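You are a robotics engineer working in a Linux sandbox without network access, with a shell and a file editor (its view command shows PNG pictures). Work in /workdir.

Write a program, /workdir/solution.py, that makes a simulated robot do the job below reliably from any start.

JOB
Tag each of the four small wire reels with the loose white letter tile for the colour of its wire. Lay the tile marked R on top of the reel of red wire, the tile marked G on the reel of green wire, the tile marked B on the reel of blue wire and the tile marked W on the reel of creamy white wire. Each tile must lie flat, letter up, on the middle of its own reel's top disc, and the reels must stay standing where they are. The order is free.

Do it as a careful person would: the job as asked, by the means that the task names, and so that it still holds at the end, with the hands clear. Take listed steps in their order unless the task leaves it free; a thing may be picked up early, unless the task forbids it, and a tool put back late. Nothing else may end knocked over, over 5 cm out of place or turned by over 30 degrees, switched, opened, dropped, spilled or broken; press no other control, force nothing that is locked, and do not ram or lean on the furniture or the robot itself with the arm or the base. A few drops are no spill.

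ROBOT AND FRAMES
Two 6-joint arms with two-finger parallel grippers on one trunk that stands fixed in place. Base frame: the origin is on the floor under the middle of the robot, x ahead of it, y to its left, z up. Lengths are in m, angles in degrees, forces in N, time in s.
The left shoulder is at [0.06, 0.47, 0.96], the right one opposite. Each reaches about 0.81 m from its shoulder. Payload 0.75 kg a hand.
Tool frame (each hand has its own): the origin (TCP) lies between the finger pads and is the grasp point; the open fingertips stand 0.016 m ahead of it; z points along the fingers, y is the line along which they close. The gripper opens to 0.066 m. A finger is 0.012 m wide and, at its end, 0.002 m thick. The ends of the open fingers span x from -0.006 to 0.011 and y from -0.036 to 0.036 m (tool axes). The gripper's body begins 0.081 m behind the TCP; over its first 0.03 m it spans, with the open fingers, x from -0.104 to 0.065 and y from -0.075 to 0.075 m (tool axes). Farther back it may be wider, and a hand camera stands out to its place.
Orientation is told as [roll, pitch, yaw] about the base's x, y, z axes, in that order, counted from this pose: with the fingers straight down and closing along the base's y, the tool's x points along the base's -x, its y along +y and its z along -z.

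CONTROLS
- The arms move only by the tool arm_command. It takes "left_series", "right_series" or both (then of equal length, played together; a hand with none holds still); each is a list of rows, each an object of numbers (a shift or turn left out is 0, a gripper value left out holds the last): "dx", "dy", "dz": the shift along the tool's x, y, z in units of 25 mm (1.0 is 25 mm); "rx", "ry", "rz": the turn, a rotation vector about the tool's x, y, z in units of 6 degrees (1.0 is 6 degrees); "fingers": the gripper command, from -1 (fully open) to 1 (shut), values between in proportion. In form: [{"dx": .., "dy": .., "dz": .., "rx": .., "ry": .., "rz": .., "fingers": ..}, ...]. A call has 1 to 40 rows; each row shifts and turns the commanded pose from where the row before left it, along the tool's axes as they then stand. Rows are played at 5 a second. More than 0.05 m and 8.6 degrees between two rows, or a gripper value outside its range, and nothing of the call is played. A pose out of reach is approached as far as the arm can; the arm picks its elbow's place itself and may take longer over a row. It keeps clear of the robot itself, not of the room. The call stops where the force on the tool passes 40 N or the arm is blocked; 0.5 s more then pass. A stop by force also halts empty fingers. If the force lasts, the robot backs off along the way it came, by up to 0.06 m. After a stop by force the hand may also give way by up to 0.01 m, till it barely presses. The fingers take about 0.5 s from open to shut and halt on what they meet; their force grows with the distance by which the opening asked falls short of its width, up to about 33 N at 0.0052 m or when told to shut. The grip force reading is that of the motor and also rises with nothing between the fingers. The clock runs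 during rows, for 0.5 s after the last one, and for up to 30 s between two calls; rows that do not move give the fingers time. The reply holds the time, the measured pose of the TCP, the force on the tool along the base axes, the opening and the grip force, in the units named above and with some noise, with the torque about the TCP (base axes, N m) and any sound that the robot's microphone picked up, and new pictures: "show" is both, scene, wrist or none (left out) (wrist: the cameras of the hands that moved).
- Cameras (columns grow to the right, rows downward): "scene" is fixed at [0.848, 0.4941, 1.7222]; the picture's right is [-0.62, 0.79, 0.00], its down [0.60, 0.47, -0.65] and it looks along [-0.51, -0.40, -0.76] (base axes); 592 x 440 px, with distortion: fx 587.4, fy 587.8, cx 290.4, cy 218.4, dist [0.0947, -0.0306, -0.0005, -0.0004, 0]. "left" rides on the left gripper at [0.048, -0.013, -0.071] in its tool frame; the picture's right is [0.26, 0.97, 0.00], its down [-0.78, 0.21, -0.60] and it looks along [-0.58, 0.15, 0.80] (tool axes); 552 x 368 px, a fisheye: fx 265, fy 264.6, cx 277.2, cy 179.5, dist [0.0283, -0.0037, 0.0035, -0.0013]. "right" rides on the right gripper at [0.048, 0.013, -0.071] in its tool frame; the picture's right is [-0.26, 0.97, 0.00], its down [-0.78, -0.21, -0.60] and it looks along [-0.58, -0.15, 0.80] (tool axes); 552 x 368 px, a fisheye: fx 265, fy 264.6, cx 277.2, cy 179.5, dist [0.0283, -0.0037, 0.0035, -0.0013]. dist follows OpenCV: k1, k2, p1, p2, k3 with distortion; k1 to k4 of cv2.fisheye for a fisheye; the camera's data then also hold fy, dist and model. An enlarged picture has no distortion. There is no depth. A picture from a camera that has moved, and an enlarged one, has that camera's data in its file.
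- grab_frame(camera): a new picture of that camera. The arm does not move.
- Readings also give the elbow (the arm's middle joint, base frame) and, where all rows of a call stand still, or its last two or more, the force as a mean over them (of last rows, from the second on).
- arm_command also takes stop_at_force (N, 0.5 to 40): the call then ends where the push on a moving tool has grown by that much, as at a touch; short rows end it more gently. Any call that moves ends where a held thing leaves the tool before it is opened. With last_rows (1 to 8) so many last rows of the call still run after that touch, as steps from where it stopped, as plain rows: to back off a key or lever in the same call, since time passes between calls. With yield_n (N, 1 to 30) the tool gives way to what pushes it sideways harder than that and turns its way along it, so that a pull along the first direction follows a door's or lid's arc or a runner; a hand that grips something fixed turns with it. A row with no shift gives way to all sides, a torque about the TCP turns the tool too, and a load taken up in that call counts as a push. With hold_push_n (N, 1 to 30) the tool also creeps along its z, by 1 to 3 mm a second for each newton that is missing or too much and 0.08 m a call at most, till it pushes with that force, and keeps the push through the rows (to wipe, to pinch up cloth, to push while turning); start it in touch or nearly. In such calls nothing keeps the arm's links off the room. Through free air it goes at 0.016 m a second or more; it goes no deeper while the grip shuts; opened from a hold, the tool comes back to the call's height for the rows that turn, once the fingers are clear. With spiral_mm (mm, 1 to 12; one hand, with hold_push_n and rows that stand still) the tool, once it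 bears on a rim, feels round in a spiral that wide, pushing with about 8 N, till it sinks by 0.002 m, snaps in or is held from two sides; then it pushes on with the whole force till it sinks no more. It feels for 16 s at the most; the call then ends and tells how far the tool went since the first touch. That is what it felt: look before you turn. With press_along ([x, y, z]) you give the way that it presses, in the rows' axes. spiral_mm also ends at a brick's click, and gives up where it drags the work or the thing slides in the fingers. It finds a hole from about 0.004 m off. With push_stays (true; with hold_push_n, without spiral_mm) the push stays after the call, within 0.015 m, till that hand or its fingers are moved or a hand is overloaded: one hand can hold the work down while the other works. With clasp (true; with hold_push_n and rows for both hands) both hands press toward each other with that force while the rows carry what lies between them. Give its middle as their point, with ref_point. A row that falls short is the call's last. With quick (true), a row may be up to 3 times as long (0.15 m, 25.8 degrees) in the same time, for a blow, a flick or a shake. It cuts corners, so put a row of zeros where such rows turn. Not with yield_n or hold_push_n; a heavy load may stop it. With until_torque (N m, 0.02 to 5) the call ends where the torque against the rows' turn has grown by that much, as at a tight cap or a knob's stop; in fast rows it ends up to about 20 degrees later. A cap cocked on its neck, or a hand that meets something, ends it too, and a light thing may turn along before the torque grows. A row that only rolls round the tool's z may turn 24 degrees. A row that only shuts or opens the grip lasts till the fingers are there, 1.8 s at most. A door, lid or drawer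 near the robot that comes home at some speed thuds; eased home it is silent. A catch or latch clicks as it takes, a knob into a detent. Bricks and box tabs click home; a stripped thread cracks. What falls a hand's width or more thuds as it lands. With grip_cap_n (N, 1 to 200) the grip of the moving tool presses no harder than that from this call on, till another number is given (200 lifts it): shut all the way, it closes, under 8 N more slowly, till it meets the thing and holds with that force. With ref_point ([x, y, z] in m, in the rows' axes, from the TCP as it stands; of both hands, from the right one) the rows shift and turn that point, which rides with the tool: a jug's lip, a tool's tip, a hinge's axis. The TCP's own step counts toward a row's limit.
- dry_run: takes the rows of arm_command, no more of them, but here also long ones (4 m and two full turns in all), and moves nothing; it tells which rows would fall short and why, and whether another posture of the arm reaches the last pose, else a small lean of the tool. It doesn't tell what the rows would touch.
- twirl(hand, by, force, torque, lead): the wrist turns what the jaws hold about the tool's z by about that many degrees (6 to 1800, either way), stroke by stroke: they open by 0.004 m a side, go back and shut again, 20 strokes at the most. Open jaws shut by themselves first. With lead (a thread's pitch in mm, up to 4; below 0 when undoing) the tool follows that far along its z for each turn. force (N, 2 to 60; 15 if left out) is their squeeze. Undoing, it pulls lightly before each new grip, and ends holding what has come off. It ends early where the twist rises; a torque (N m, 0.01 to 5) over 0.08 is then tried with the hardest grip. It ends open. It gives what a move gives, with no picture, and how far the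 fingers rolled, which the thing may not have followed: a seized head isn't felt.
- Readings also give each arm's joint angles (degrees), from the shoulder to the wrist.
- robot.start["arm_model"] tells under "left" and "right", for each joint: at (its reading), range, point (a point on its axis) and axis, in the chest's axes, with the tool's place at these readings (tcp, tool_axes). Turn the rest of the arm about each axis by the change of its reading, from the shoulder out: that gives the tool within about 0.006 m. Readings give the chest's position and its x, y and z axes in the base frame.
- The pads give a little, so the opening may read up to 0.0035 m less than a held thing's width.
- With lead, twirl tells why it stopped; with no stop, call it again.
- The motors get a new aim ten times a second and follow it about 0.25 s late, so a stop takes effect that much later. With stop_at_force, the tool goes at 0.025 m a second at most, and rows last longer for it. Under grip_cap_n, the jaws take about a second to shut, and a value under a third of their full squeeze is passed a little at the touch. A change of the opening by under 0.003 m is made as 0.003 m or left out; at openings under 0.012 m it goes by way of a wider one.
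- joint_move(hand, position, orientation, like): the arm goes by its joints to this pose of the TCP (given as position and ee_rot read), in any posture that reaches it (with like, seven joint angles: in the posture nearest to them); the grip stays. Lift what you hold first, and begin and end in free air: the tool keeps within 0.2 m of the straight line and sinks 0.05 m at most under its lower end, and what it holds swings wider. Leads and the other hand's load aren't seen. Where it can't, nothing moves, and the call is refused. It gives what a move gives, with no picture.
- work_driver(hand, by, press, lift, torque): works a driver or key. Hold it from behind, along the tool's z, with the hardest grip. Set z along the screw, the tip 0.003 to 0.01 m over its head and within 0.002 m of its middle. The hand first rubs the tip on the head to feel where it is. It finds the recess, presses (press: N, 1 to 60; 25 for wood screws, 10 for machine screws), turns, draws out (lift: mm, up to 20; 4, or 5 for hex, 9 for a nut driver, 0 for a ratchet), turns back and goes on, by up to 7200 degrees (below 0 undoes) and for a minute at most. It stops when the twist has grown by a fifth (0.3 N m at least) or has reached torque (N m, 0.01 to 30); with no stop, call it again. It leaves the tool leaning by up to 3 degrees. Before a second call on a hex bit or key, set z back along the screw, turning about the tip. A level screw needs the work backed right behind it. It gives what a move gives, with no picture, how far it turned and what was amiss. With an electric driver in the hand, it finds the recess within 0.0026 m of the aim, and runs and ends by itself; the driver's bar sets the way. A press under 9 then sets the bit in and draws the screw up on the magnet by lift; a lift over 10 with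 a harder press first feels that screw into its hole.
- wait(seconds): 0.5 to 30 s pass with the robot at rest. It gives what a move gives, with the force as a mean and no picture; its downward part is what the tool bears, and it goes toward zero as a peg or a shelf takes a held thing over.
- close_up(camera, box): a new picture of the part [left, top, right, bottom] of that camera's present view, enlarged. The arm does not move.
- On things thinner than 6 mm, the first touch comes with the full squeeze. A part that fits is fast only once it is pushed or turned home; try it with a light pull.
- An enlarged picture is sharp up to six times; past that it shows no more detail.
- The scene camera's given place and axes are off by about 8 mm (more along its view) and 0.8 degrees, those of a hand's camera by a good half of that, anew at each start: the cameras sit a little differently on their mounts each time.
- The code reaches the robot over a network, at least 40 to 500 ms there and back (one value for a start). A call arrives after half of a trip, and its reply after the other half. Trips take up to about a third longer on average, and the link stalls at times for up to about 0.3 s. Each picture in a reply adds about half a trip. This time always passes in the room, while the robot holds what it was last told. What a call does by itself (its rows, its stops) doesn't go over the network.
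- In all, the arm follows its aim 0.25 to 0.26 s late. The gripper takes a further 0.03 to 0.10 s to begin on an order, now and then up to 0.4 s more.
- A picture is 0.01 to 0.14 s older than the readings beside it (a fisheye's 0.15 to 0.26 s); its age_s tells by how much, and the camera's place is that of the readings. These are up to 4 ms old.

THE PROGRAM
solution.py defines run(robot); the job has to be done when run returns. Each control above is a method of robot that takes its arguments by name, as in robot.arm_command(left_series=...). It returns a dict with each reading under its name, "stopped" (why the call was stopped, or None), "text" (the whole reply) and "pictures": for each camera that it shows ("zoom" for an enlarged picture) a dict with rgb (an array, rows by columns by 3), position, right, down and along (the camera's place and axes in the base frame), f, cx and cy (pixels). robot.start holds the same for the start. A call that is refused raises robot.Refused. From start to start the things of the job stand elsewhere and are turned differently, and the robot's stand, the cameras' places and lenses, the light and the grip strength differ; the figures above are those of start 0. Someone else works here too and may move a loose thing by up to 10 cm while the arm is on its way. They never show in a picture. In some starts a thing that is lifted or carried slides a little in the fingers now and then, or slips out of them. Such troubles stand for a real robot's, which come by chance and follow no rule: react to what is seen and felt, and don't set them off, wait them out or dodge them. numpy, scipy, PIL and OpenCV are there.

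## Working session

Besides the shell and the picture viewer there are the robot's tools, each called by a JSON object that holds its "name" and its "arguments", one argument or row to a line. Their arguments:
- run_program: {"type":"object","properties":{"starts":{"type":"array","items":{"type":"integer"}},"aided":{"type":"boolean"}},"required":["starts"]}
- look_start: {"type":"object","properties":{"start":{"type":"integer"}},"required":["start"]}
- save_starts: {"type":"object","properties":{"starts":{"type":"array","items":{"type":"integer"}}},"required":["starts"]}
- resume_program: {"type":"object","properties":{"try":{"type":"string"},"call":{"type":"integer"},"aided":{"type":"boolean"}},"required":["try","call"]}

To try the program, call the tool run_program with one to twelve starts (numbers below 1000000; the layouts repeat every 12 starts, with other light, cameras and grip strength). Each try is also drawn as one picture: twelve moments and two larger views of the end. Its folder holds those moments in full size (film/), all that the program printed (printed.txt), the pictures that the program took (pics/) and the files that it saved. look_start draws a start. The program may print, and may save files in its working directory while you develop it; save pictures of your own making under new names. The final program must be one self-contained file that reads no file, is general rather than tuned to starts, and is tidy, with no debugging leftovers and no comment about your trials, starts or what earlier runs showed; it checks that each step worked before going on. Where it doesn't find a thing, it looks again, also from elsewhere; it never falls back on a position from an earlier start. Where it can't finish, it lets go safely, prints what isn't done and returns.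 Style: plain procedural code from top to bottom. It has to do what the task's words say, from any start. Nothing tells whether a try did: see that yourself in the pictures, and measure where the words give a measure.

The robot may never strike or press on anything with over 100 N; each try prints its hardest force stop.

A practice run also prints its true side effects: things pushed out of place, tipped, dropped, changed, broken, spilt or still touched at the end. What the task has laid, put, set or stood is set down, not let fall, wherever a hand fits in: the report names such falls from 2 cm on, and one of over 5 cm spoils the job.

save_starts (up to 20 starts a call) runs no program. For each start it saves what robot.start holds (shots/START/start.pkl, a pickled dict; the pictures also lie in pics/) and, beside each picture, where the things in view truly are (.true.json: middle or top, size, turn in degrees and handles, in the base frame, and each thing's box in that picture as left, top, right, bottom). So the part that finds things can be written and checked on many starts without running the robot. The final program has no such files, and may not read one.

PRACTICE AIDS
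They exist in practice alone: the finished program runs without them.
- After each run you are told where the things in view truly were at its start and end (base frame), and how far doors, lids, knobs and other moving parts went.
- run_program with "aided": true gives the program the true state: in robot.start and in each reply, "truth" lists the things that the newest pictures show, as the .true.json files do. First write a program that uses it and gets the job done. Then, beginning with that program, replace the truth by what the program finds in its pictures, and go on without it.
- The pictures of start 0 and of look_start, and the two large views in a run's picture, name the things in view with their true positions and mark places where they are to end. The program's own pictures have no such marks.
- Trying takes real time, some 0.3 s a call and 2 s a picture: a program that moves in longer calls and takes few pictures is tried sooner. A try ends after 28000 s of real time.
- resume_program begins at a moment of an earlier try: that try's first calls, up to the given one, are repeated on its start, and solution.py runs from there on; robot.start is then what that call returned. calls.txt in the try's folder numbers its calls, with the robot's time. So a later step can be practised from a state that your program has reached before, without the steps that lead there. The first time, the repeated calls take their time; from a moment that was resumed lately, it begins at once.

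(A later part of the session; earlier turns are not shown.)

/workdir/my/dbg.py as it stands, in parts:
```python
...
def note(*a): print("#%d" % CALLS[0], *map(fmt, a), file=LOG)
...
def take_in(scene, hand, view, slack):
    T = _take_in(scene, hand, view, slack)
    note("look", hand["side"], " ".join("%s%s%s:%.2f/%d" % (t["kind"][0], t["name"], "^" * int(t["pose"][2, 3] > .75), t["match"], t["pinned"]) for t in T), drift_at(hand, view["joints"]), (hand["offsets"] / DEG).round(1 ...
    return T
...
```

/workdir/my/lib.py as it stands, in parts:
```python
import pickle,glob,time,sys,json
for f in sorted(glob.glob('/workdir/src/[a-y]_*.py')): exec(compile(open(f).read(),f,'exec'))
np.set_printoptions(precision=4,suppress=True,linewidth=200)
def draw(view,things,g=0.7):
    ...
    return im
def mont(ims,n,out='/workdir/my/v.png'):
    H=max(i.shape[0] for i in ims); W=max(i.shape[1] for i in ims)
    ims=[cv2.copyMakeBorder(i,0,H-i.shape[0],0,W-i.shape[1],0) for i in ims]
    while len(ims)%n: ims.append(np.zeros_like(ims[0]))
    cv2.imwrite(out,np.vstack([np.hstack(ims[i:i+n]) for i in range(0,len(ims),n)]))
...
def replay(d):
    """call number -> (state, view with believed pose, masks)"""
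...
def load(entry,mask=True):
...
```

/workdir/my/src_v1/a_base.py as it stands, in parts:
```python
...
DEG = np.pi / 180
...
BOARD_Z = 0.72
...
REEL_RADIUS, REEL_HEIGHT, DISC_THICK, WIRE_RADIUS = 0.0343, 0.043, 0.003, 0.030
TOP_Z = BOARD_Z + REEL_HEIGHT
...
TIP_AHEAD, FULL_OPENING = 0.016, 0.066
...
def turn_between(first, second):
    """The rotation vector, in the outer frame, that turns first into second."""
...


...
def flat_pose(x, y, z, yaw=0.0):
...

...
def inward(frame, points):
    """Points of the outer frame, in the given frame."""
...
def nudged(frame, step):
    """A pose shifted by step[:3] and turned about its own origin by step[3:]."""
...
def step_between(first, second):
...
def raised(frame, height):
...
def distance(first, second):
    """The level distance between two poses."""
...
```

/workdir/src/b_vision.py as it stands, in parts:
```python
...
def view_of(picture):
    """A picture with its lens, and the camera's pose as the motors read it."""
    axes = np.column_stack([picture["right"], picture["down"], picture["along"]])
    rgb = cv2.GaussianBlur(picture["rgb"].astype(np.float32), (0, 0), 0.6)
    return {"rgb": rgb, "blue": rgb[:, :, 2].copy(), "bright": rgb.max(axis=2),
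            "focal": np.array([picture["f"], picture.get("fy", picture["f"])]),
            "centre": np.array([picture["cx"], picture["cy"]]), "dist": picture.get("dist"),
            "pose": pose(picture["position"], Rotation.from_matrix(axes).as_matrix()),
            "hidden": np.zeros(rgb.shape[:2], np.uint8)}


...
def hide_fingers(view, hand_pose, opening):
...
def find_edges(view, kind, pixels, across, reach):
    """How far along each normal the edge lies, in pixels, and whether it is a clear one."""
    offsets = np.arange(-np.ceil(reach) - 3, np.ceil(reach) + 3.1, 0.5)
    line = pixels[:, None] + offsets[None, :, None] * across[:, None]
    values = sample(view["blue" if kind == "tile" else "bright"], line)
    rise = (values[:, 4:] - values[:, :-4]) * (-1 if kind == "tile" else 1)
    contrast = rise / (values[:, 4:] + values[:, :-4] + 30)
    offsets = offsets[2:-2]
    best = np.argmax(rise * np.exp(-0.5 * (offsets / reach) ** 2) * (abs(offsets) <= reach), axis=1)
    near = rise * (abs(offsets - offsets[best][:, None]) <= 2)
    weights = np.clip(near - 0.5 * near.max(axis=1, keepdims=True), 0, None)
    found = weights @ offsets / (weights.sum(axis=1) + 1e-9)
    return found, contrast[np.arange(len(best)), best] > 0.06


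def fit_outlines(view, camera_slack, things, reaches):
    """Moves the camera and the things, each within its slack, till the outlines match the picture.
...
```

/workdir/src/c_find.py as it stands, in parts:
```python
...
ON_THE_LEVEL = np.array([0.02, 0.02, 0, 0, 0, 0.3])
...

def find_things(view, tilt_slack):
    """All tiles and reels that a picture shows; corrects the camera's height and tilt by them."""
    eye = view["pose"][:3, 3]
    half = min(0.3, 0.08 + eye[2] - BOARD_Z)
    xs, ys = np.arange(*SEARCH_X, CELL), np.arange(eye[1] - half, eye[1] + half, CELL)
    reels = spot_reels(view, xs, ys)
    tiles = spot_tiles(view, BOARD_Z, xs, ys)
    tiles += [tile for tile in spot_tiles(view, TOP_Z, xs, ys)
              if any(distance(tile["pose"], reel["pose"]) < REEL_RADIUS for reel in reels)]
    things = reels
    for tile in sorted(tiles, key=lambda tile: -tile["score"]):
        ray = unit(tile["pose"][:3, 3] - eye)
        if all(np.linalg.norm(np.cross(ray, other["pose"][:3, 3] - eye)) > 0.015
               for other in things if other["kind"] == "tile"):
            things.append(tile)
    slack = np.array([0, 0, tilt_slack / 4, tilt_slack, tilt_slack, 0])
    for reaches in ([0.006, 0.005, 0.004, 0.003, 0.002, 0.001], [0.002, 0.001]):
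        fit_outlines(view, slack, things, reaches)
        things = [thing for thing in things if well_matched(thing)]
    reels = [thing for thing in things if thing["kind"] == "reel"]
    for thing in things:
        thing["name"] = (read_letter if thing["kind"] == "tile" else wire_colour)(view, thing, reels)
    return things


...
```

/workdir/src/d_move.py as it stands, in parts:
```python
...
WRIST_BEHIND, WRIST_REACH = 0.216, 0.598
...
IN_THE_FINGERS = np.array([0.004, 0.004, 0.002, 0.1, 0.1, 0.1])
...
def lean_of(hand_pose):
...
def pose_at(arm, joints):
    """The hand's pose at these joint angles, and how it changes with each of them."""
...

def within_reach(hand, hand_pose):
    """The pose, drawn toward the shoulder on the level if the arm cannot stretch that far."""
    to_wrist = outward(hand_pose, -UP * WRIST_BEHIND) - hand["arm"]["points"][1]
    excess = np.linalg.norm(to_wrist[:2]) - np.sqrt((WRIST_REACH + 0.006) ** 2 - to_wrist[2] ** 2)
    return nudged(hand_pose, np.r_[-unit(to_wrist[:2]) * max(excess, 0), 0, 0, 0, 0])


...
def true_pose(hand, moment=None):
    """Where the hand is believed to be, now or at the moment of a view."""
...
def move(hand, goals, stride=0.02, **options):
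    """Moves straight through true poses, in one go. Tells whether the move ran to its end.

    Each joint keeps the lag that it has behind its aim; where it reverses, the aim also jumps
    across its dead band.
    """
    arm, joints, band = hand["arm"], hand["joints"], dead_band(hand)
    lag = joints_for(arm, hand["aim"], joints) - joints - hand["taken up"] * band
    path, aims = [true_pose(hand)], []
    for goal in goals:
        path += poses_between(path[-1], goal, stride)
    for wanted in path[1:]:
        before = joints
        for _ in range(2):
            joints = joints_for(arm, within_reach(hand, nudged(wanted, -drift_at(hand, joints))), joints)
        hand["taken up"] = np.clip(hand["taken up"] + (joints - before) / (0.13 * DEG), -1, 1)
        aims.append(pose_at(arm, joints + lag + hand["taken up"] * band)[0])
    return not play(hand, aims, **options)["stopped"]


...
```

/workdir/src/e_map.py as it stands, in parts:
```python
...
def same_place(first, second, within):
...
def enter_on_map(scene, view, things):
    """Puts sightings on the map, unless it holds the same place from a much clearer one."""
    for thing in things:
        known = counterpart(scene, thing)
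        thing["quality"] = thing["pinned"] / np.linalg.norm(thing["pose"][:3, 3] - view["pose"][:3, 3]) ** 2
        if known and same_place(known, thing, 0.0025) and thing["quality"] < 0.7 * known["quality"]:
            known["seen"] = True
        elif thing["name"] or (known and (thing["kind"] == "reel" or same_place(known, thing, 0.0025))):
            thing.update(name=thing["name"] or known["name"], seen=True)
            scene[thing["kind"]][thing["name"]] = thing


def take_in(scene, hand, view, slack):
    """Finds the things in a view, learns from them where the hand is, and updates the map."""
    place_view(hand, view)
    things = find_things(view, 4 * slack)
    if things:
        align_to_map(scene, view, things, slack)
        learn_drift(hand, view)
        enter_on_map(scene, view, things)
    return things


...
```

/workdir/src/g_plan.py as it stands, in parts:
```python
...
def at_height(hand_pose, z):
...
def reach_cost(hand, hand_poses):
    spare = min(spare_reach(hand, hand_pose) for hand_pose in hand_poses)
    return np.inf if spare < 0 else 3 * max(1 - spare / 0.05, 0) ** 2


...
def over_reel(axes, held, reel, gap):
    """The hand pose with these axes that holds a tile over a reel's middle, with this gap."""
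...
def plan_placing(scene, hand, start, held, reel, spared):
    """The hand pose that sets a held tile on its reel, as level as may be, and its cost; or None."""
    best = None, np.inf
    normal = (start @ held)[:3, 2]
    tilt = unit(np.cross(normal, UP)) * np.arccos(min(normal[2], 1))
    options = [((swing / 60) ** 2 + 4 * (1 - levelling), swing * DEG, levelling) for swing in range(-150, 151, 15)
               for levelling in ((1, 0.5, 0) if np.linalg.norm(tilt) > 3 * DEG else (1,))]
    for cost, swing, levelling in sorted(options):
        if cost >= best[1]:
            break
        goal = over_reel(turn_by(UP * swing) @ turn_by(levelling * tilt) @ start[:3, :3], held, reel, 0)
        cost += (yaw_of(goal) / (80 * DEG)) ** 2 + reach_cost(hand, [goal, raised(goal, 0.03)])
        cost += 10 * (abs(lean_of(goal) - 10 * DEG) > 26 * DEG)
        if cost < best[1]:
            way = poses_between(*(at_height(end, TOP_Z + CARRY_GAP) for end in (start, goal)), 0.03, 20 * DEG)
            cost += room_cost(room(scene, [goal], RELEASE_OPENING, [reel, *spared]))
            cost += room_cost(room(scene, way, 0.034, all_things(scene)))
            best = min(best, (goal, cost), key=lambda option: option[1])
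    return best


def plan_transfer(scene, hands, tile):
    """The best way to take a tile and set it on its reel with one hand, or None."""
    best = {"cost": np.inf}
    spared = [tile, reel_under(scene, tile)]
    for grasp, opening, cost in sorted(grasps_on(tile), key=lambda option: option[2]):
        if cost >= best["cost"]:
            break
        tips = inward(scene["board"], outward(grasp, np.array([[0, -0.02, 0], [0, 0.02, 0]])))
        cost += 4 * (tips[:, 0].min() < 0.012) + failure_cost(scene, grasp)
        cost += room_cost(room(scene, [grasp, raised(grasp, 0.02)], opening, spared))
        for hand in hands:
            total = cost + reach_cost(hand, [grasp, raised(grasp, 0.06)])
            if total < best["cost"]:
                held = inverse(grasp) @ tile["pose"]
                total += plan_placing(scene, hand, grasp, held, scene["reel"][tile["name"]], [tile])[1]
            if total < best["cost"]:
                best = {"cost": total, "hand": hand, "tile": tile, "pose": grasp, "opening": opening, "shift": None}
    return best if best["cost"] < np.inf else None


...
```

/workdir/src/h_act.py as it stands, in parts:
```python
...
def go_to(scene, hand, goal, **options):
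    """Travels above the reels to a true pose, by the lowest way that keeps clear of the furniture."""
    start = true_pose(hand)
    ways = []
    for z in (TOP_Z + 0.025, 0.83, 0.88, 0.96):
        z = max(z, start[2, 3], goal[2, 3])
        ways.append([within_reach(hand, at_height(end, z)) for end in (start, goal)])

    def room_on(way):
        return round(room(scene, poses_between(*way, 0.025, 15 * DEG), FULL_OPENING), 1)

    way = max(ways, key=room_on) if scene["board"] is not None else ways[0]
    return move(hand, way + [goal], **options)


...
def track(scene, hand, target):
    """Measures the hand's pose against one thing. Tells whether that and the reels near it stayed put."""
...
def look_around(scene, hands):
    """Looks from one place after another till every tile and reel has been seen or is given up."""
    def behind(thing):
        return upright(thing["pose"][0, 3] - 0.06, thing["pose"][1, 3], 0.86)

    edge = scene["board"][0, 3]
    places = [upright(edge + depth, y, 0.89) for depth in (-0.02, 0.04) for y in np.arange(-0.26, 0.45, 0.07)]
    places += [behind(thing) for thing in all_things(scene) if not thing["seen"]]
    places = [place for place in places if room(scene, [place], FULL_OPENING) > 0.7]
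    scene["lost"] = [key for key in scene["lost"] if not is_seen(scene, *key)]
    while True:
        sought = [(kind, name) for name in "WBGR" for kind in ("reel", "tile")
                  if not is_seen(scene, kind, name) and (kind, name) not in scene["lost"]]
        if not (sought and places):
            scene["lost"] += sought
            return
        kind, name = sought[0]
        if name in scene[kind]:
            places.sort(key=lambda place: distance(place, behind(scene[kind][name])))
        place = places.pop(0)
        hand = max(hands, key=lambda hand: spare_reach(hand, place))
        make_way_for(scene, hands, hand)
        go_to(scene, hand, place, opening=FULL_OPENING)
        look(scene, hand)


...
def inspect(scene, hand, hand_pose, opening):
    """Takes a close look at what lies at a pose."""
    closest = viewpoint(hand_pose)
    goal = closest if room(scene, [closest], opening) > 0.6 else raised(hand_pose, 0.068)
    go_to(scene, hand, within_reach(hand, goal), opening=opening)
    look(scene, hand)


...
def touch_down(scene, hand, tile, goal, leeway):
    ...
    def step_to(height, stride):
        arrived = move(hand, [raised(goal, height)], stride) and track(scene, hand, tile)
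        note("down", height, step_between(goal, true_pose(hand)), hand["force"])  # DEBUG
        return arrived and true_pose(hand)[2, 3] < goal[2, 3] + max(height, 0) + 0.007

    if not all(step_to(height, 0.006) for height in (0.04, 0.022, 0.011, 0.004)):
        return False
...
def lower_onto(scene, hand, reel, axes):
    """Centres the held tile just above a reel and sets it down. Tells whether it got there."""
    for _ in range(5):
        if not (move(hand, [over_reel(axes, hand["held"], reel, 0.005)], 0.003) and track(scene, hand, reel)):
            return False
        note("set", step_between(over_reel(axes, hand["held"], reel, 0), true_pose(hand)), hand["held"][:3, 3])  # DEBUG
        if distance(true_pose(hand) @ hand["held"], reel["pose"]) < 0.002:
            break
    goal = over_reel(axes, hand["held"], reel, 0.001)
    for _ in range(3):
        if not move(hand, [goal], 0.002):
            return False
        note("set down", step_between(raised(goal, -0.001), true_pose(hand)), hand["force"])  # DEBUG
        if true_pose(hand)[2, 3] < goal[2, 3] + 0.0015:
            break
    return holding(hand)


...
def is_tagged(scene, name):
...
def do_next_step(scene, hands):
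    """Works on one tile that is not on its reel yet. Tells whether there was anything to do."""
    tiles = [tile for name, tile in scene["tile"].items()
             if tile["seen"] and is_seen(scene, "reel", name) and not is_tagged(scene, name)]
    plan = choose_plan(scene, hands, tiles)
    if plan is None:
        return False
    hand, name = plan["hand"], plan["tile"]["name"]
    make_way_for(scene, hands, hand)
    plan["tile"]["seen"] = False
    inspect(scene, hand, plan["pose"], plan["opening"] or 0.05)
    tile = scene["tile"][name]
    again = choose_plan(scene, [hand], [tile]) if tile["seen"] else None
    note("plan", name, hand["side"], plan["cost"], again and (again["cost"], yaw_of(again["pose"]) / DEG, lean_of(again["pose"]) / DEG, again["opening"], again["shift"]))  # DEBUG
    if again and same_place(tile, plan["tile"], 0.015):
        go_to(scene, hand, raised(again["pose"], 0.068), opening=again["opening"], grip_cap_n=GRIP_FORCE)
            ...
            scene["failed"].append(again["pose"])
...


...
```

```bash
cd /workdir; cat > my/t15.py <<'E'
import sys; sys.path.insert(0,'/workdir/my')
from lib import *
rows=[]
for d in sys.argv[1:]:
    run=[]
    for f in sorted(glob.glob(d+'/state*.pkl'))+[None]:
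        s=pickle.load(open(f,'rb')) if f else {'held':None}
        if s['held'] is not None: run.append(s)
        elif run:
            a,b=run[0],run[-1]; H=nudged(a['read'],a['drift']); 
            sw=turn_between(a['held'][:3,:3],b['held'][:3,:3])/DEG
            lean=lean_of(H); ahead=-(a['held'][:3,3]@[np.cos(lean),0,-np.sin(lean)])
            rows.append((round(lean/DEG),round(ahead*1e3),sw.round(0).tolist(),d[-8:])); run=[]
for r in sorted(rows):
    if abs(r[2][1])>2: print(r)
print(len(rows)); print([(r[0],r[1]) for r in sorted(rows) if abs(r[2][1])<=2])
E
python3 my/t15.py runs/012_* runs/013_*
cat > my/t16.py <<'E'
import sys; sys.path.insert(0,'/workdir/my')
from lib import *
out={}
for d in sorted(glob.glob('runs/013_*')):
    R=replay(d); N=sorted(R)
    for n in N:
        s=pickle.load(open(R[n][0],'rb'))
        if s['held'] is None: continue
        s,v,H=load(R[n]); r,g,b=v['rgb'].transpose(2,0,1)
        for k in (0,.3,.5,.7):
            v['blue']=np.clip((b-k*r)/(1-k*.6)+20*k,0,None)
            t=dict(kind='tile',pose=H@s['held'],slack=IN_THE_FINGERS); fit_outlines(v,np.zeros(6),[t],[0.006,0.004,0.003,0.002,0.001,0.0005])
            out.setdefault(k,[]).append(t['match'])
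for k,m in out.items(): m=np.array(m); print(k,len(m),m.mean().round(3),np.sort(m)[:16].round(2))
E
python3 my/t16.py
```

```text
(12, 6, [-0.0, 13.0, 0.0], '2_start6')
(12, 12, [0.0, 39.0, 0.0], 'start103')
(18, 5, [-10.0, -10.0, -1.0], 'start107')
(18, 20, [0.0, 4.0, 0.0], 'start106')
(18, 20, [-0.0, 26.0, 1.0], 'start105')
67
[(0, 8), (0, 9), (6, -3), (6, -2), (6, -1), (6, -1), (6, -1), (6, -1), (6, 0), (6, 3), (6, 4), (6, 5), (6, 5), (6, 5), (6, 6), (6, 6), (6, 6), (6, 7), (6, 7), (6, 13), (6, 14), (6, 20), (12, -23), (12, -7), (12, -3), (12, -3), (12, -3), (12, -1), (12, -1), (12, 4), (12, 5), (12, 5), (12, 6), (12, 6), (12, 6), (12, 6), (12, 6), (12, 6), (12, 14), (12, 19), (12, 20), (12, 21), (12, 21), (18, 4), (18, 4), (18, 12), (18, 12), (18, 12), (18, 13), (18, 13), (18, 13), (18, 13), (18, 13), (18, 13), (18, 18), (18, 19), (18, 20), (18, 20), (18, 23), (24, 13), (30, 21), (30, 21)]
0 166 0.964 [0.09 0.51 0.55 0.57 0.7  0.7  0.7  0.72 0.73 0.74 0.74 0.74 0.76 0.85 0.88 0.89]
0.3 166 0.978 [0.33 0.51 0.64 0.72 0.73 0.74 0.8  0.86 0.9  0.9  0.9  0.91 0.93 0.93 0.94 0.95]
0.5 166 0.988 [0.29 0.51 0.73 0.91 0.92 0.92 0.95 0.96 0.96 0.96 0.97 0.99 0.99 0.99 1.   1.  ]
0.7 166 0.99 [0.33 0.52 0.83 0.95 0.95 0.95 0.96 0.96 0.97 0.97 0.97 0.99 0.99 0.99 0.99 0.99]
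```

```bash
cd /workdir; cat > my/t17.py <<'E'
import sys; sys.path.insert(0,'/workdir/my')
from lib import *
ims=[]
_wm=well_matched
def well_matched(t,p=9): return t['match']>(.6 if t['kind']=='tile' else .3) and t['pinned']>=5
import lib; lib.well_matched=well_matched
for a in sys.argv[2:]:
    if a.startswith('runs'): R=replay(a); d=a; continue
    s,v,H=load(R[int(a)]); p0=v['pose'].copy(); T=find_things(v,.02)
    print(d,a,(step_between(p0,v['pose'])*[1e3,1e3,1e3,57,57,57]).round(1),[(t['kind'][0],t['name'],round(t['match'],2),int(t['pinned']),t['shown'],t['pose'][:2,3].round(3).tolist()) for t in T])
    v['hidden']*=0; hide_fingers(v,H,s['opening'])
    im=draw(v,T,0.65); cv2.putText(im,d.split('start')[-1]+' #'+a,(5,15),0,0.5,(0,255,255),1); ims.append(im)
mont(ims,int(sys.argv[1]))
E
python3 my/t17.py 2 runs/013_start105 202 210 runs/013_start104 202 runs/013_start106 155; grep "#202 look" runs/013_start104/log.txt
```

```text
runs/013_start105 202 [-0.  -0.   3.2  0.3  0.1  0. ] [('r', 'B', 0.91, 37, 92, [0.464, 0.17]), ('r', 'R', 0.87, 45, 117, [0.431, -0.174]), ('t', 'G', 1.0, 35, 96, [0.475, -0.003]), ('t', 'R', 1.0, 36, 96, [0.433, -0.175]), ('t', 'B', 1.0, 18, 67, [0.463, 0.171])]
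runs/013_start105 210 [ 0.  -0.   0.2  0.3 -0.1  0. ] [('r', None, 0.32, 14, 115, [0.36, -0.221]), ('r', 'B', 0.88, 47, 112, [0.463, 0.172]), ('r', 'R', 0.87, 43, 112, [0.434, -0.174]), ('r', 'W', 0.32, 11, 97, [0.464, -0.002]), ('t', 'G', 1.0, 35, 86, [0.476, -0.002]), ('t', 'R', 1.0, 35, 95, [0.435, -0.174]), ('t', 'B', 1.0, 36, 96, [0.462, 0.173])]
runs/013_start104 202 [-0.   0.  -0.8  0.2  0.4  0. ] [('r', 'R', 0.88, 42, 111, [0.382, -0.233]), ('r', 'G', 0.99, 30, 71, [0.388, -0.044]), ('t', 'R', 1.0, 35, 96, [0.383, -0.233])]
runs/013_start106 155 [ 0.  -0.  -0.9  0.9  0.1  0. ] [('r', 'G', 0.97, 39, 100, [0.395, -0.061]), ('r', 'B', 0.83, 20, 66, [0.418, 0.132]), ('r', None, 0.35, 14, 119, [0.529, -0.124]), ('t', 'R', 1.0, 35, 96, [0.373, -0.119])]
#202 look right rR:0.88/42 rG:0.99/30 tR^:1.00/35 [-1.9, 2.9, -1.8, 1.8, 0.2, -0.0] [400.0, 200.0, 0.0, 57.3, -63.0, 5.7]
```

View /workdir/my/v.png

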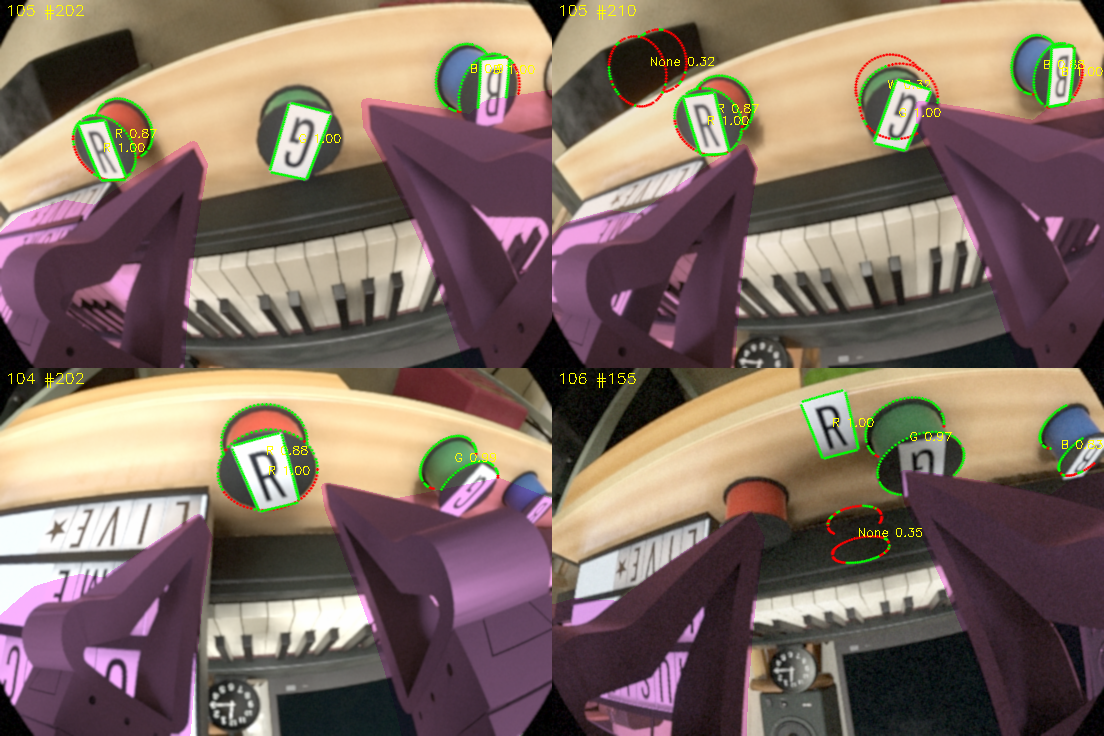

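```bash
cd /workdir; cat > /tmp/e.py <<'E'
def sub(f,a,b):
    f='/workdir/src/'+f; s=open(f).read(); assert s.count(a)==1,(f,a,s.count(a)); open(f,'w').write(s.replace(a,b))
# shadow-proof tile edges
sub('b_vision.py','''    return {"rgb": rgb, "blue": rgb[:, :, 2].copy(), "bright": rgb.max(axis=2),
''','''    white = np.maximum(1.4 * rgb[:, :, 1:].min(axis=2) - 0.7 * rgb[:, :, 0] + 10, 0)
    return {"rgb": rgb, "blue": rgb[:, :, 2].copy(), "bright": rgb.max(axis=2), "white": white,
''')
sub('b_vision.py','view["blue" if kind == "tile" else "bright"]','view["white" if kind == "tile" else "bright"]')
sub('b_vision.py','''    """A picture with its lens, and the camera's pose as the motors read it."""''','''    """A picture with its lens, and the camera's pose as the motors read it.

    In its "white" channel a tile stands out from the yellow board even where it lies in shadow.
    """''')
# second chance for known reels
sub('c_find.py','''def find_things(view, tilt_slack):
    """All tiles and reels that a picture shows; corrects the camera's height and tilt by them."""''','''def find_things(view, tilt_slack, known_reels):
    """All tiles and reels that a picture shows; corrects the camera's height and tilt by them.

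    A known reel that the search misses is also looked for where it last stood.
    """''')
sub('c_find.py','''              if any(distance(tile["pose"], reel["pose"]) < REEL_RADIUS for reel in reels)]''','''              if any(distance(tile["pose"], reel["pose"]) < REEL_RADIUS for reel in reels + known_reels)]''')
sub('c_find.py','''    for reaches in ([0.006, 0.005, 0.004, 0.003, 0.002, 0.001], [0.002, 0.001]):
        fit_outlines(view, slack, things, reaches)
        things = [thing for thing in things if well_matched(thing)]
''','''    for reaches, expected in (([0.006, 0.005, 0.004, 0.003, 0.002, 0.001], []),
                              ([0.005, 0.003, 0.002, 0.001], known_reels), ([0.001], [])):
        found = [thing["pose"] for thing in things if thing["kind"] == "reel"]
        things += [dict(reel, slack=ON_THE_LEVEL / 5) for reel in expected
                   if all(distance(reel["pose"], other) > 1.8 * REEL_RADIUS for other in found)]
        fit_outlines(view, slack, things, reaches)
        things = [thing for thing in things if well_matched(thing)]
''')
sub('e_map.py','find_things(view, 4 * slack)','find_things(view, 4 * slack, list(scene["reel"].values()))')
sub('e_map.py','''        thing["quality"] = thing["pinned"] / np.linalg.norm(thing["pose"][:3, 3] - view["pose"][:3, 3]) ** 2
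        if known and same_place(known, thing, 0.0025) and thing["quality"] < 0.7 * known["quality"]:
            known["seen"] = True
        elif thing["name"] or (known and (thing["kind"] == "reel" or same_place(known, thing, 0.0025))):
''','''        away = np.linalg.norm(thing["pose"][:3, 3] - view["pose"][:3, 3])
        thing["quality"] = thing["pinned"] / away ** 2
        unmoved = known and same_place(known, thing, np.clip(0.09 * (away - 0.14), 0.0025, 0.012))
        if unmoved and thing["quality"] < 0.7 * known["quality"]:
            known["seen"] = True
        elif thing["name"] or unmoved or (known and thing["kind"] == "reel"):
''')
# reach
sub('d_move.py','''def within_reach(hand, hand_pose):
    """The pose, drawn toward the shoulder on the level if the arm cannot stretch that far."""''','''def within_reach(hand, hand_pose, spare=0.0):
    """The pose, drawn toward the shoulder on the level till the arm has so much reach to spare."""''')
sub('d_move.py','(WRIST_REACH + 0.006) ** 2','(WRIST_REACH - spare) ** 2')
sub('h_act.py','''        go_to(scene, hand, place, opening=FULL_OPENING)''','''        go_to(scene, hand, within_reach(hand, place, 0.03), opening=FULL_OPENING)''')
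sub('h_act.py','''go_to(scene, hand, within_reach(hand, goal), opening=opening)''','''go_to(scene, hand, within_reach(hand, goal, 0.01), opening=opening)''')
sub('h_act.py','''within_reach(hand, at_height(end, z))''','''within_reach(hand, at_height(end, z), 0.01)''')
sub('g_plan.py','np.inf if spare < 0 else','np.inf if spare < 0.005 else')
# take up the dead band before moving
sub('d_move.py','''    Each joint keeps the lag that it has behind its aim; where it reverses, the aim also jumps
    across its dead band.''','''    Each joint keeps the lag that it has behind its aim. Where it reverses, its aim first crosses
    its dead band, so that all joints set off together.''')
sub('d_move.py','''        hand["taken up"] = np.clip(hand["taken up"] + (joints - before) / (0.13 * DEG), -1, 1)
        aims.append(pose_at(arm, joints + lag + hand["taken up"] * band)[0])
''','''        taken_up = np.clip(hand["taken up"] + (joints - before) / (0.13 * DEG), -1, 1)
        if max(abs(taken_up - hand["taken up"]) * band) > 0.4 * DEG:
            aims += [pose_at(arm, before + lag + taken_up * band)[0]] * 2
        aims.append(pose_at(arm, joints + lag + taken_up * band)[0])
        hand["taken up"] = taken_up
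''')
# planning
sub('g_plan.py','cost += 4 * (tips[:, 0].min() < 0.012)','cost += np.interp(tips[:, 0].min(), (0, 0.012), (12, 0))')
sub('g_plan.py','(1, 0.5, 0) if','(1, 0.75, 0.5, 0.25, 0) if')
# descent
sub('h_act.py','''        return arrived and true_pose(hand)[2, 3] < goal[2, 3] + max(height, 0) + 0.007

    if not all(step_to(height, 0.006) for height in (0.04, 0.022, 0.011, 0.004)):''','''        return arrived and true_pose(hand)[2, 3] - goal[2, 3] < 1.2 * max(height, 0) + 0.007

    if not all(step_to(height, 0.006) for height in (0.052, 0.035, 0.02, 0.01, 0.004)):''')
sub('h_act.py','''    for _ in range(5):
        if not (move(hand, [over_reel(axes, hand["held"], reel, 0.005)], 0.003) and track(scene, hand, reel)):''','''    for _ in range(5):
        if not (move(hand, [over_reel(axes, hand["held"], reel, 0.006)], 0.003) and track(scene, hand, reel)):''')
sub('h_act.py','''    goal = over_reel(axes, hand["held"], reel, 0.001)
''','''    goal = over_reel(axes, hand["held"], reel, 0.0025)
    goal = raised(goal, min(TOP_Z + 0.01 - (goal @ hand["held"])[2, 3], 0))
''')
sub('h_act.py','step_between(raised(goal, -0.001), true_pose(hand))','step_between(raised(goal, -0.0025), true_pose(hand))')
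sub('h_act.py','''    """Centres the held tile just above a reel and sets it down. Tells whether it got there."""''','''    """Centres the held tile just above a reel and lowers it. Tells whether it got there.

    The fingertips stop just short of the disc, since the reel would slide along with them.
    A tile that hangs askew goes down till the disc has swung it nearly level.
    """''')
sub('h_act.py','''if tile["seen"] else None
    note(''','''if tile["seen"] and not is_tagged(scene, name) else None
    note(''')
sub('h_act.py','''    if again and same_place(tile, plan["tile"], 0.015):''','''    if again and same_place(tile, plan["tile"], 0.015):''')
E
python3 /tmp/e.py; sed -i 's/find_things(v,.02)/find_things(v,.02,[])/' my/t17.py; sed -i 's/(hand\["offsets"\] \/ DEG).round(1))/str((hand["offsets"] \/ DEG).round(1).tolist()))/' my/dbg.py; my/build.sh my/dbg.py; python3 my/t11.py | cut -c1-150
```

```text
built 1483 lines
0
    W l c7.0 yaw  -0 lean 16 sh  0 op 0 | furn 34 reel 13 tile 83 spare204 t7.8 SLIDE [-17.  17.]
    B l c7.4 yaw -30 lean  8 sh  0 op 0 | furn 22 reel 11 tile 32 spare112 t6.4 SLIDE [ -5. -11.]
    G l c10.2 yaw -30 lean  8 sh-16 op 0 | furn 35 reel 11 tile 46 spare 75 t5.8 SLIDE [ 0. 24.]
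    G r c4.8 yaw  -0 lean -0 sh-21 op44 | furn 17 reel  7 tile 25 spare 14 t0.8 place c0.0 back [0. 0.]
    R r c14.0 yaw  -0 lean 18 sh-21 op44 | furn 46 reel  8 tile 15 spare177 t2.7 place c10.0 back [0. 0.]
1
    B l c11.8 yaw  -0 lean  8 sh  0 op 0 | furn 18 reel 17 tile 79 spare207 t5.6 SLIDE [ 19. -46.]
    B l c5.2 yaw -78 lean -0 sh -7 op44 | furn 13 reel 10 tile 63 spare149 t5.4 place c1.6 back [-4.  0.]
2
    W l c6.7 yaw  -0 lean 16 sh  0 op 0 | furn 30 reel 21 tile 86 spare170 t16.5 SLIDE [-24.   0.]
    B l c7.4 yaw -30 lean  8 sh  0 op 0 | furn 22 reel 11 tile 32 spare 81 t15.2 SLIDE [ -5. -11.]
    R r c13.7 yaw  -0 lean 18 sh-21 op44 | furn 61 reel  9 tile 81 spare147 t12.5 place c10.1 back [0. 0.]
    G r c14.2 yaw  -0 lean 18 sh-21 op44 | furn 65 reel  8 tile 53 spare 43 t4.4 place c10.0 back [0. 0.]
3
    G r c9.3 yaw  -0 lean  8 sh  0 op 0 | furn 36 reel 29 tile 51 spare 63 t21.0 SLIDE [8. 8.]
    G r c4.7 yaw -88 lean -0 sh  7 op44 | furn 24 reel 11 tile 36 spare 30 t1.9 place c2.6 back [0. 0.]
    B l c7.3 yaw  -0 lean  8 sh  0 op 0 | furn 23 reel  9 tile 58 spare102 t9.4 SLIDE [ -0. -24.]
    W l c9.7 yaw  -0 lean 16 sh  0 op 0 | furn 30 reel 16 tile 31 spare210 t7.6 SLIDE [-14.  33.]
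    R r c13.2 yaw  -9 lean 18 sh -7 op40 | furn 24 reel  7 tile 15 spare143 t7.5 place c10.1 back [0. 0.]
4
    R r c6.6 yaw  -0 lean  8 sh  0 op 0 | furn 20 reel 19 tile 93 spare173 t9.9 SLIDE [-8. -8.]
    W l c8.9 yaw  -0 lean  8 sh-16 op 0 | furn 24 reel 21 tile111 spare261 t8.5 SLIDE [-8. -8.]
    G l c14.4 yaw  -0 lean  8 sh  0 op 0 | furn 23 reel 10 tile 29 spare 86 t5.2 SLIDE [-5. 11.]
    G r c9.2 yaw  -0 lean -0 sh-21 op37 | furn 20 reel  5 tile  7 spare 51 t3.9 place c0.0 back [0. 4.]
    B l c8.5 yaw  -0 lean  8 sh  0 op 0 | furn 23 reel  9 tile 48 spare124 t4.1 SLIDE [ -0. -24.]
5
6
    G l c8.5 yaw  30 lean -0 sh-16 op 0 | furn 17 reel  8 tile 64 spare118 t6.6 SLIDE [ 0. 36.]
    W l c10.5 yaw  10 lean 12 sh  0 op44 | furn 20 reel 17 tile 27 spare274 t3.8 place c10.0 back [0. 0.]
7
    B l c8.1 yaw -30 lean  8 sh  0 op 0 | furn 22 reel 11 tile 32 spare140 t19.5 SLIDE [ -0. -12.]
    G l c10.3 yaw  90 lean -0 sh  0 op 0 | furn 18 reel  9 tile 63 spare 73 t18.7 SLIDE [ 0. 36.]
    R r c11.0 yaw   2 lean -0 sh-14 op44 | furn 18 reel 10 tile 25 spare178 t15.5 place c9.6 back [0. 0.]
    W l c13.7 yaw  10 lean 12 sh-14 op44 | furn 13 reel  6 tile 21 spare213 t4.2 place c10.0 back [0. 0.]
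8
    W l c7.0 yaw  -0 lean  8 sh  0 op 0 | furn 26 reel 18 tile 91 spare198 t11.8 SLIDE [ 0. 12.]
    B l c7.1 yaw -30 lean  8 sh  0 op 0 | furn 22 reel 11 tile 32 spare112 t6.7 SLIDE [ -5. -11.]
    R r c9.0 yaw  -0 lean 16 sh  0 op 0 | furn 28 reel 26 tile 97 spare163 t6.5 SLIDE [-36.   0.]
    G l c11.5 yaw -60 lean  8 sh-16 op 0 | furn 34 reel 10 tile 37 spare 79 t2.9 SLIDE [ 0. 36.]
    G l c5.3 yaw   1 lean -0 sh-21 op44 | furn 17 reel 10 tile 14 spare 81 t4.4 place c2.6 back [0. 0.]
9
    W l c7.5 yaw  -0 lean  8 sh 16 op 0 | furn 23 reel 21 tile103 spare192 t16.7 SLIDE [-12.   0.]
    W l c2.6 yaw -34 lean -0 sh 14 op44 | furn 15 reel 22 tile 92 spare175 t2.2 place c0.1 back [-2.  3.]
    B l c8.3 yaw  -0 lean  8 sh-16 op 0 | furn 20 reel 20 tile 18 spare 93 t14.5 SLIDE [-22.   9.]
    R r c10.6 yaw  -0 lean  8 sh 16 op 0 | furn 21 reel 24 tile 94 spare 76 t14.0 SLIDE [-12.   0.]
    R r c5.8 yaw -17 lean -0 sh 21 op44 | furn 13 reel 10 tile 81 spare 66 t12.4 place c0.6 back [-4.  0.]
    G l c12.2 yaw  -0 lean 18 sh -7 op44 | furn 55 reel 20 tile 50 spare 94 t4.9 place c10.6 back [0. 0.]
10
    G l c7.2 yaw  -0 lean  8 sh  0 op 0 | furn 23 reel 18 tile 34 spare 57 t19.3 SLIDE [-5. 11.]
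    B l c7.1 yaw -30 lean  8 sh  0 op 0 | furn 22 reel 11 tile 62 spare112 t16.2 SLIDE [ -5. -11.]
    W l c14.5 yaw -22 lean 18 sh 14 op44 | furn 14 reel  7 tile 49 spare225 t14.1 place c10.1 back [-3. -2.]
    R r c14.9 yaw  -0 lean 24 sh 14 op44 | furn 31 reel  8 tile  9 spare195 t10.9 place c11.0 back [0. 0.]
11
    B l c7.1 yaw -30 lean  8 sh  0 op 0 | furn 22 reel 11 tile 68 spare112 t11.9 SLIDE [ -5. -11.]
    W l c7.1 yaw  -0 lean 16 sh  0 op 0 | furn 32 reel 42 tile 46 spare226 t10.2 SLIDE [-24.   0.]
    R r c17.9 yaw  -0 lean 16 sh  0 op 0 | furn 24 reel 20 tile 34 spare136 t8.2 SLIDE [ -5. -11.]
    R r c12.8 yaw -12 lean 18 sh -7 op44 | furn 28 reel 10 tile 18 spare143 t7.7 place c11.2 back [0. 0.]
```

```bash
cd /workdir; grep -n "lean_of" my/t10.py | head -3; sed -i 's/lean_of/lean_deg/g' my/t10.py my/t11.py; python3 my/t11.py | cut -c1-130
```

```text
13:def lean_of(p): return np.arcsin(p[2,0]*-1)/DEG
23:        out.append('%s %s c%.1f yaw%4.0f lean%3.0f sh%3.0f op%2.0f | furn%3.0f reel%3.0f tile%3.0f spare%3.0f | place yaw%4.0f c%.1f spare%3.0f furn%3.0f t%.1f'%(n,p['hand']['side'][0],p['cost'],yaw_of(g)/DEG,lean_of(g),1e3*inward(t['pose'],g[:3,3])[0],1e3*p['opening'],1e3*furniture_gap(scene,pts),1e3*min(gap_to(r,pts).min() for r in scene['reel'].values()),1e3*min(gap_to(r,pts).min() for r in scene['tile'].values() if r is not t),1e3*spare_reach(p['hand'],g),yaw_of(goal)/DEG,c,1e3*spare_reach(p['hand'],goal),1e3*furniture_gap(scene,outward(goal,hand_points(0.046))),time.time()-t0))
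0
    B l c2.4 yaw  -0 lean 18 sh-14 op44 | furn 48 reel 11 tile 13 spare129 t0.3 place c0.0 back [-0. -4.]
    W l c6.5 yaw  -0 lean 16 sh  0 op 0 | furn 34 reel 13 tile 25 spare204 t1.4 SLIDE [-17.  17.]
    G r c6.9 yaw  -0 lean 30 sh-21 op44 | furn 22 reel 10 tile 59 spare 81 t0.6 place c0.0 back [2. 3.]
1
    B l c11.1 yaw  -0 lean  8 sh  0 op 0 | furn 18 reel 17 tile 84 spare207 t4.0 SLIDE [ 19. -46.]
    B l c4.6 yaw -78 lean  6 sh  0 op44 | furn 14 reel  9 tile 74 spare164 t0.1 place c1.6 back [-4.  0.]
2
    B l c2.4 yaw  -0 lean 18 sh-14 op44 | furn 60 reel 11 tile 13 spare102 t0.2 place c0.0 back [-0. -4.]
    W l c3.3 yaw -52 lean 18 sh  7 op44 | furn 16 reel  8 tile 37 spare193 t0.2 place c0.3 back [-4.  0.]
3
    B l c6.0 yaw  -0 lean  8 sh-16 op 0 | furn 37 reel 10 tile 38 spare111 t5.0 SLIDE [  9. -22.]
    W l c6.4 yaw  -0 lean 16 sh  0 op 0 | furn 30 reel 16 tile 31 spare210 t4.5 SLIDE [-17.  17.]
    G r c9.3 yaw  -0 lean  8 sh  0 op 0 | furn 36 reel 29 tile 65 spare 63 t4.0 SLIDE [8. 8.]
    G r c4.7 yaw -88 lean -0 sh  7 op44 | furn 24 reel 11 tile 51 spare 30 t0.6 place c2.6 back [0. 0.]
4
    W l c4.8 yaw -24 lean 12 sh 21 op40 | furn 17 reel  7 tile101 spare246 t0.4 place c0.1 back [0. 0.]
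    R r c5.0 yaw  -0 lean  8 sh  0 op 0 | furn 20 reel 19 tile 93 spare173 t2.4 SLIDE [-8. -8.]
    B l c10.1 yaw  -0 lean 16 sh 16 op 0 | furn 31 reel  8 tile 28 spare130 t2.0 SLIDE [ 46. -19.]
    G l c6.6 yaw  -0 lean  8 sh  0 op 0 | furn 23 reel 10 tile 45 spare 86 t0.5 SLIDE [ 0. 24.]
5
6
    G l c6.4 yaw  30 lean -0 sh-16 op 0 | furn 17 reel  8 tile 64 spare118 t0.6 SLIDE [ 0. 36.]
7
    B l c4.5 yaw  -0 lean  6 sh-21 op44 | furn 13 reel  8 tile 13 spare136 t0.8 place c0.0 back [ 4. -7.]
    G l c8.5 yaw  90 lean -0 sh  0 op 0 | furn 18 reel  9 tile 63 spare 73 t6.0 SLIDE [ 0. 36.]
    R r c9.7 yaw   2 lean  6 sh -7 op44 | furn 18 reel 11 tile 27 spare187 t5.2 place c9.2 back [0. 0.]
8
    B l c2.4 yaw  -0 lean 18 sh-14 op44 | furn 48 reel 11 tile 14 spare129 t0.3 place c0.0 back [-0. -4.]
    W l c4.9 yaw  26 lean 24 sh 14 op40 | furn 30 reel  8 tile 10 spare201 t0.3 place c0.1 back [0. 0.]
    G l c7.6 yaw -60 lean  8 sh-16 op 0 | furn 34 reel 10 tile 37 spare 79 t2.4 SLIDE [ 0. 36.]
    R r c9.0 yaw  -0 lean 16 sh  0 op 0 | furn 28 reel 26 tile 44 spare163 t1.7 SLIDE [-36.   0.]
9
    W l c0.8 yaw -34 lean 12 sh  0 op44 | furn 23 reel  9 tile 90 spare196 t0.3 place c0.1 back [-6. 11.]
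10
    B l c2.4 yaw  -0 lean 18 sh-14 op44 | furn 48 reel 11 tile 13 spare129 t0.3 place c0.0 back [-0. -4.]
    W l c4.5 yaw -22 lean 18 sh 14 op44 | furn 14 reel  7 tile 49 spare225 t0.2 place c0.1 back [-3. -2.]
    R r c4.9 yaw  -0 lean 24 sh 14 op44 | furn 31 reel  8 tile  9 spare195 t0.2 place c1.0 back [0. 0.]
11
    B l c2.4 yaw  -0 lean 18 sh-14 op44 | furn 48 reel 11 tile 57 spare129 t0.3 place c0.0 back [-0. -4.]
    W l c7.0 yaw  -0 lean 16 sh  0 op 0 | furn 32 reel 42 tile 46 spare226 t2.5 SLIDE [-24.   0.]
    R r c7.9 yaw  -0 lean 16 sh  0 op 0 | furn 24 reel 20 tile 34 spare136 t2.0 SLIDE [ -5. -11.]
```

```bash
cd /workdir; cat > my/t18.py <<'E'
import sys; sys.path.insert(0,'/workdir/my')
from lib import *
import re
res=[]
for d in sorted(glob.glob('runs/013_*')):
    R=replay(d); looks=[int(l.split()[0][1:]) for l in open(d+'/log.txt') if ' look ' in l]
    for n in [n for n in looks if n in R][::3]:
        s,v,H=load(R[n])
        if s['held'] is not None: continue
        A=find_things(dict(v),.02,[]); B=find_things(dict(v,white=v['blue']),.02,[])
        A,B=({t['name']:t for t in X if t['kind']=='tile' and t['name']} for X in (A,B))
        for k in set(A)|set(B):
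            if k in A and k in B: res.append((A[k]['match'],B[k]['match'],1e3*distance(A[k]['pose'],B[k]['pose'])))
            else: print(d,n,k,'white' if k in A else 'blue','only')
res=np.array(res); print(len(res),res.mean(0),np.sort(res,axis=0)[:5],np.sort(res[:,2])[-5:])
R=replay('runs/013_start105')
for n in (202,204,207,210):
    s,v,H=load(R[n]); print(n,[(t['kind'][0],t['name'],round(t['match'],2)) for t in find_things(v,.02,[dict(kind='reel',name='G',pose=flat_pose(.476,-.002,BOARD_Z))])])
E
python3 my/t18.py
```

```text
runs/013_start103 116 R blue only
123 [0.9994 0.9994 0.611 ] [[0.9412 0.9412 0.0657]
 [0.9896 0.9896 0.0729]
 [1.     1.     0.0948]
 [1.     1.     0.1126]
 [1.     1.     0.1171]] [1.6004 1.8086 1.9425 2.3863 2.8118]
202 [('r', 'B', 0.9), ('r', 'R', 0.87), ('t', 'G', 1.0), ('t', 'R', 1.0), ('t', 'B', 1.0), ('r', 'G', 0.81)]
204 [('r', 'R', 0.91), ('r', 'B', 0.97), ('t', 'G', 1.0), ('t', 'R', 0.99), ('r', 'G', 0.83)]
207 [('r', 'B', 0.96), ('r', 'R', 0.87), ('t', 'G', 1.0), ('t', 'R', 1.0), ('r', 'G', 0.85)]
210 [('r', 'B', 0.78), ('r', 'R', 0.87), ('t', 'G', 1.0), ('t', 'R', 1.0), ('t', 'B', 1.0), ('r', 'G', 0.79)]
```

```bash
cd /workdir; cat > my/t19.py <<'E'
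import sys; sys.path.insert(0,'/workdir/my')
from lib import *
res={}
for d in sorted(glob.glob('runs/013_*')):
    R=replay(d); own={}
    for n in sorted(R):
        s=pickle.load(open(R[n][0],'rb'))
        if s['held'] is None: continue
        s,v,H=load(R[n]); r,g,b=v['rgb'].transpose(2,0,1); m=np.minimum(g,b); out={}
        for k,ch in dict(blue=b,clip=v['white'],lin=1.4*m-.7*r+60,lin3=1.2*m-.4*r+30,blin=1.4*b-.7*r+60).items():
            t=dict(kind='tile',pose=H@s['held'],slack=IN_THE_FINGERS); fit_outlines(dict(v,white=ch),np.zeros(6),[t],[0.006,0.004,0.003,0.002,0.001,0.0005]); out[k]=t
        for k,t in out.items():
            res.setdefault(k,[]).append(t['match'])
            if out['blue']['match']>.97 and t['match']>.97: own.setdefault(k,[]).append(1e3*inward(v['pose'],t['pose'][:3,3])[2]-1e3*inward(v['pose'],out['blue']['pose'][:3,3])[2])
    print(d,{k:round(float(np.mean(x)),2) for k,x in own.items()})
for k,m in res.items(): m=np.array(m); print(k,len(m),m.mean().round(3),np.sort(m)[:16].round(2))
E
python3 my/t19.py
```

```text
runs/013_start100 {'blue': 0.0, 'clip': -0.07, 'lin': -0.07, 'lin3': -0.04, 'blin': -0.04}
runs/013_start101 {'blue': 0.0, 'clip': -0.06, 'lin': -0.06, 'lin3': -0.05, 'blin': -0.03}
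runs/013_start102 {'blue': 0.0, 'clip': -0.13, 'lin': -0.13, 'lin3': -0.12, 'blin': -0.03}
runs/013_start103 {'blue': 0.0, 'clip': -0.15, 'lin': -0.15, 'lin3': -0.12, 'blin': -0.02}
runs/013_start104 {'blue': 0.0, 'clip': -0.04, 'lin': -0.04, 'lin3': -0.03, 'blin': -0.02}
runs/013_start105 {'blue': 0.0, 'clip': -0.08, 'lin': -0.08, 'lin3': -0.05, 'blin': -0.07}
runs/013_start106 {'blue': 0.0, 'clip': -0.04, 'lin': -0.05, 'lin3': -0.03, 'blin': -0.03}
runs/013_start107 {'blue': 0.0, 'clip': -0.05, 'lin': -0.05, 'lin3': -0.04, 'blin': -0.02}
runs/013_start96 {'blue': 0.0, 'clip': -0.06, 'lin': -0.06, 'lin3': -0.04, 'blin': -0.03}
runs/013_start97 {'blue': 0.0, 'clip': -0.05, 'lin': -0.05, 'lin3': -0.03, 'blin': -0.04}
runs/013_start98 {'blue': 0.0, 'clip': -0.14, 'lin': -0.14, 'lin3': -0.11, 'blin': -0.04}
runs/013_start99 {'blue': 0.0, 'clip': -0.02, 'lin': -0.02, 'lin3': -0.01, 'blin': -0.02}
blue 166 0.964 [0.09 0.51 0.55 0.57 0.7  0.7  0.7  0.72 0.73 0.74 0.74 0.74 0.76 0.85 0.88 0.89]
clip 166 0.989 [0.37 0.51 0.73 0.92 0.92 0.95 0.96 0.96 0.96 0.97 0.99 0.99 0.99 1.   1.   1.  ]
lin 166 0.986 [0.07 0.51 0.71 0.9  0.91 0.93 0.95 0.95 0.96 0.97 0.97 0.97 0.97 0.99 0.99 0.99]
lin3 166 0.979 [0.07 0.51 0.69 0.71 0.73 0.82 0.87 0.9  0.9  0.92 0.92 0.93 0.93 0.94 0.95 0.95]
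blin 166 0.985 [0.08 0.51 0.71 0.84 0.9  0.91 0.93 0.95 0.95 0.96 0.97 0.97 0.97 0.97 0.99 0.99]
```

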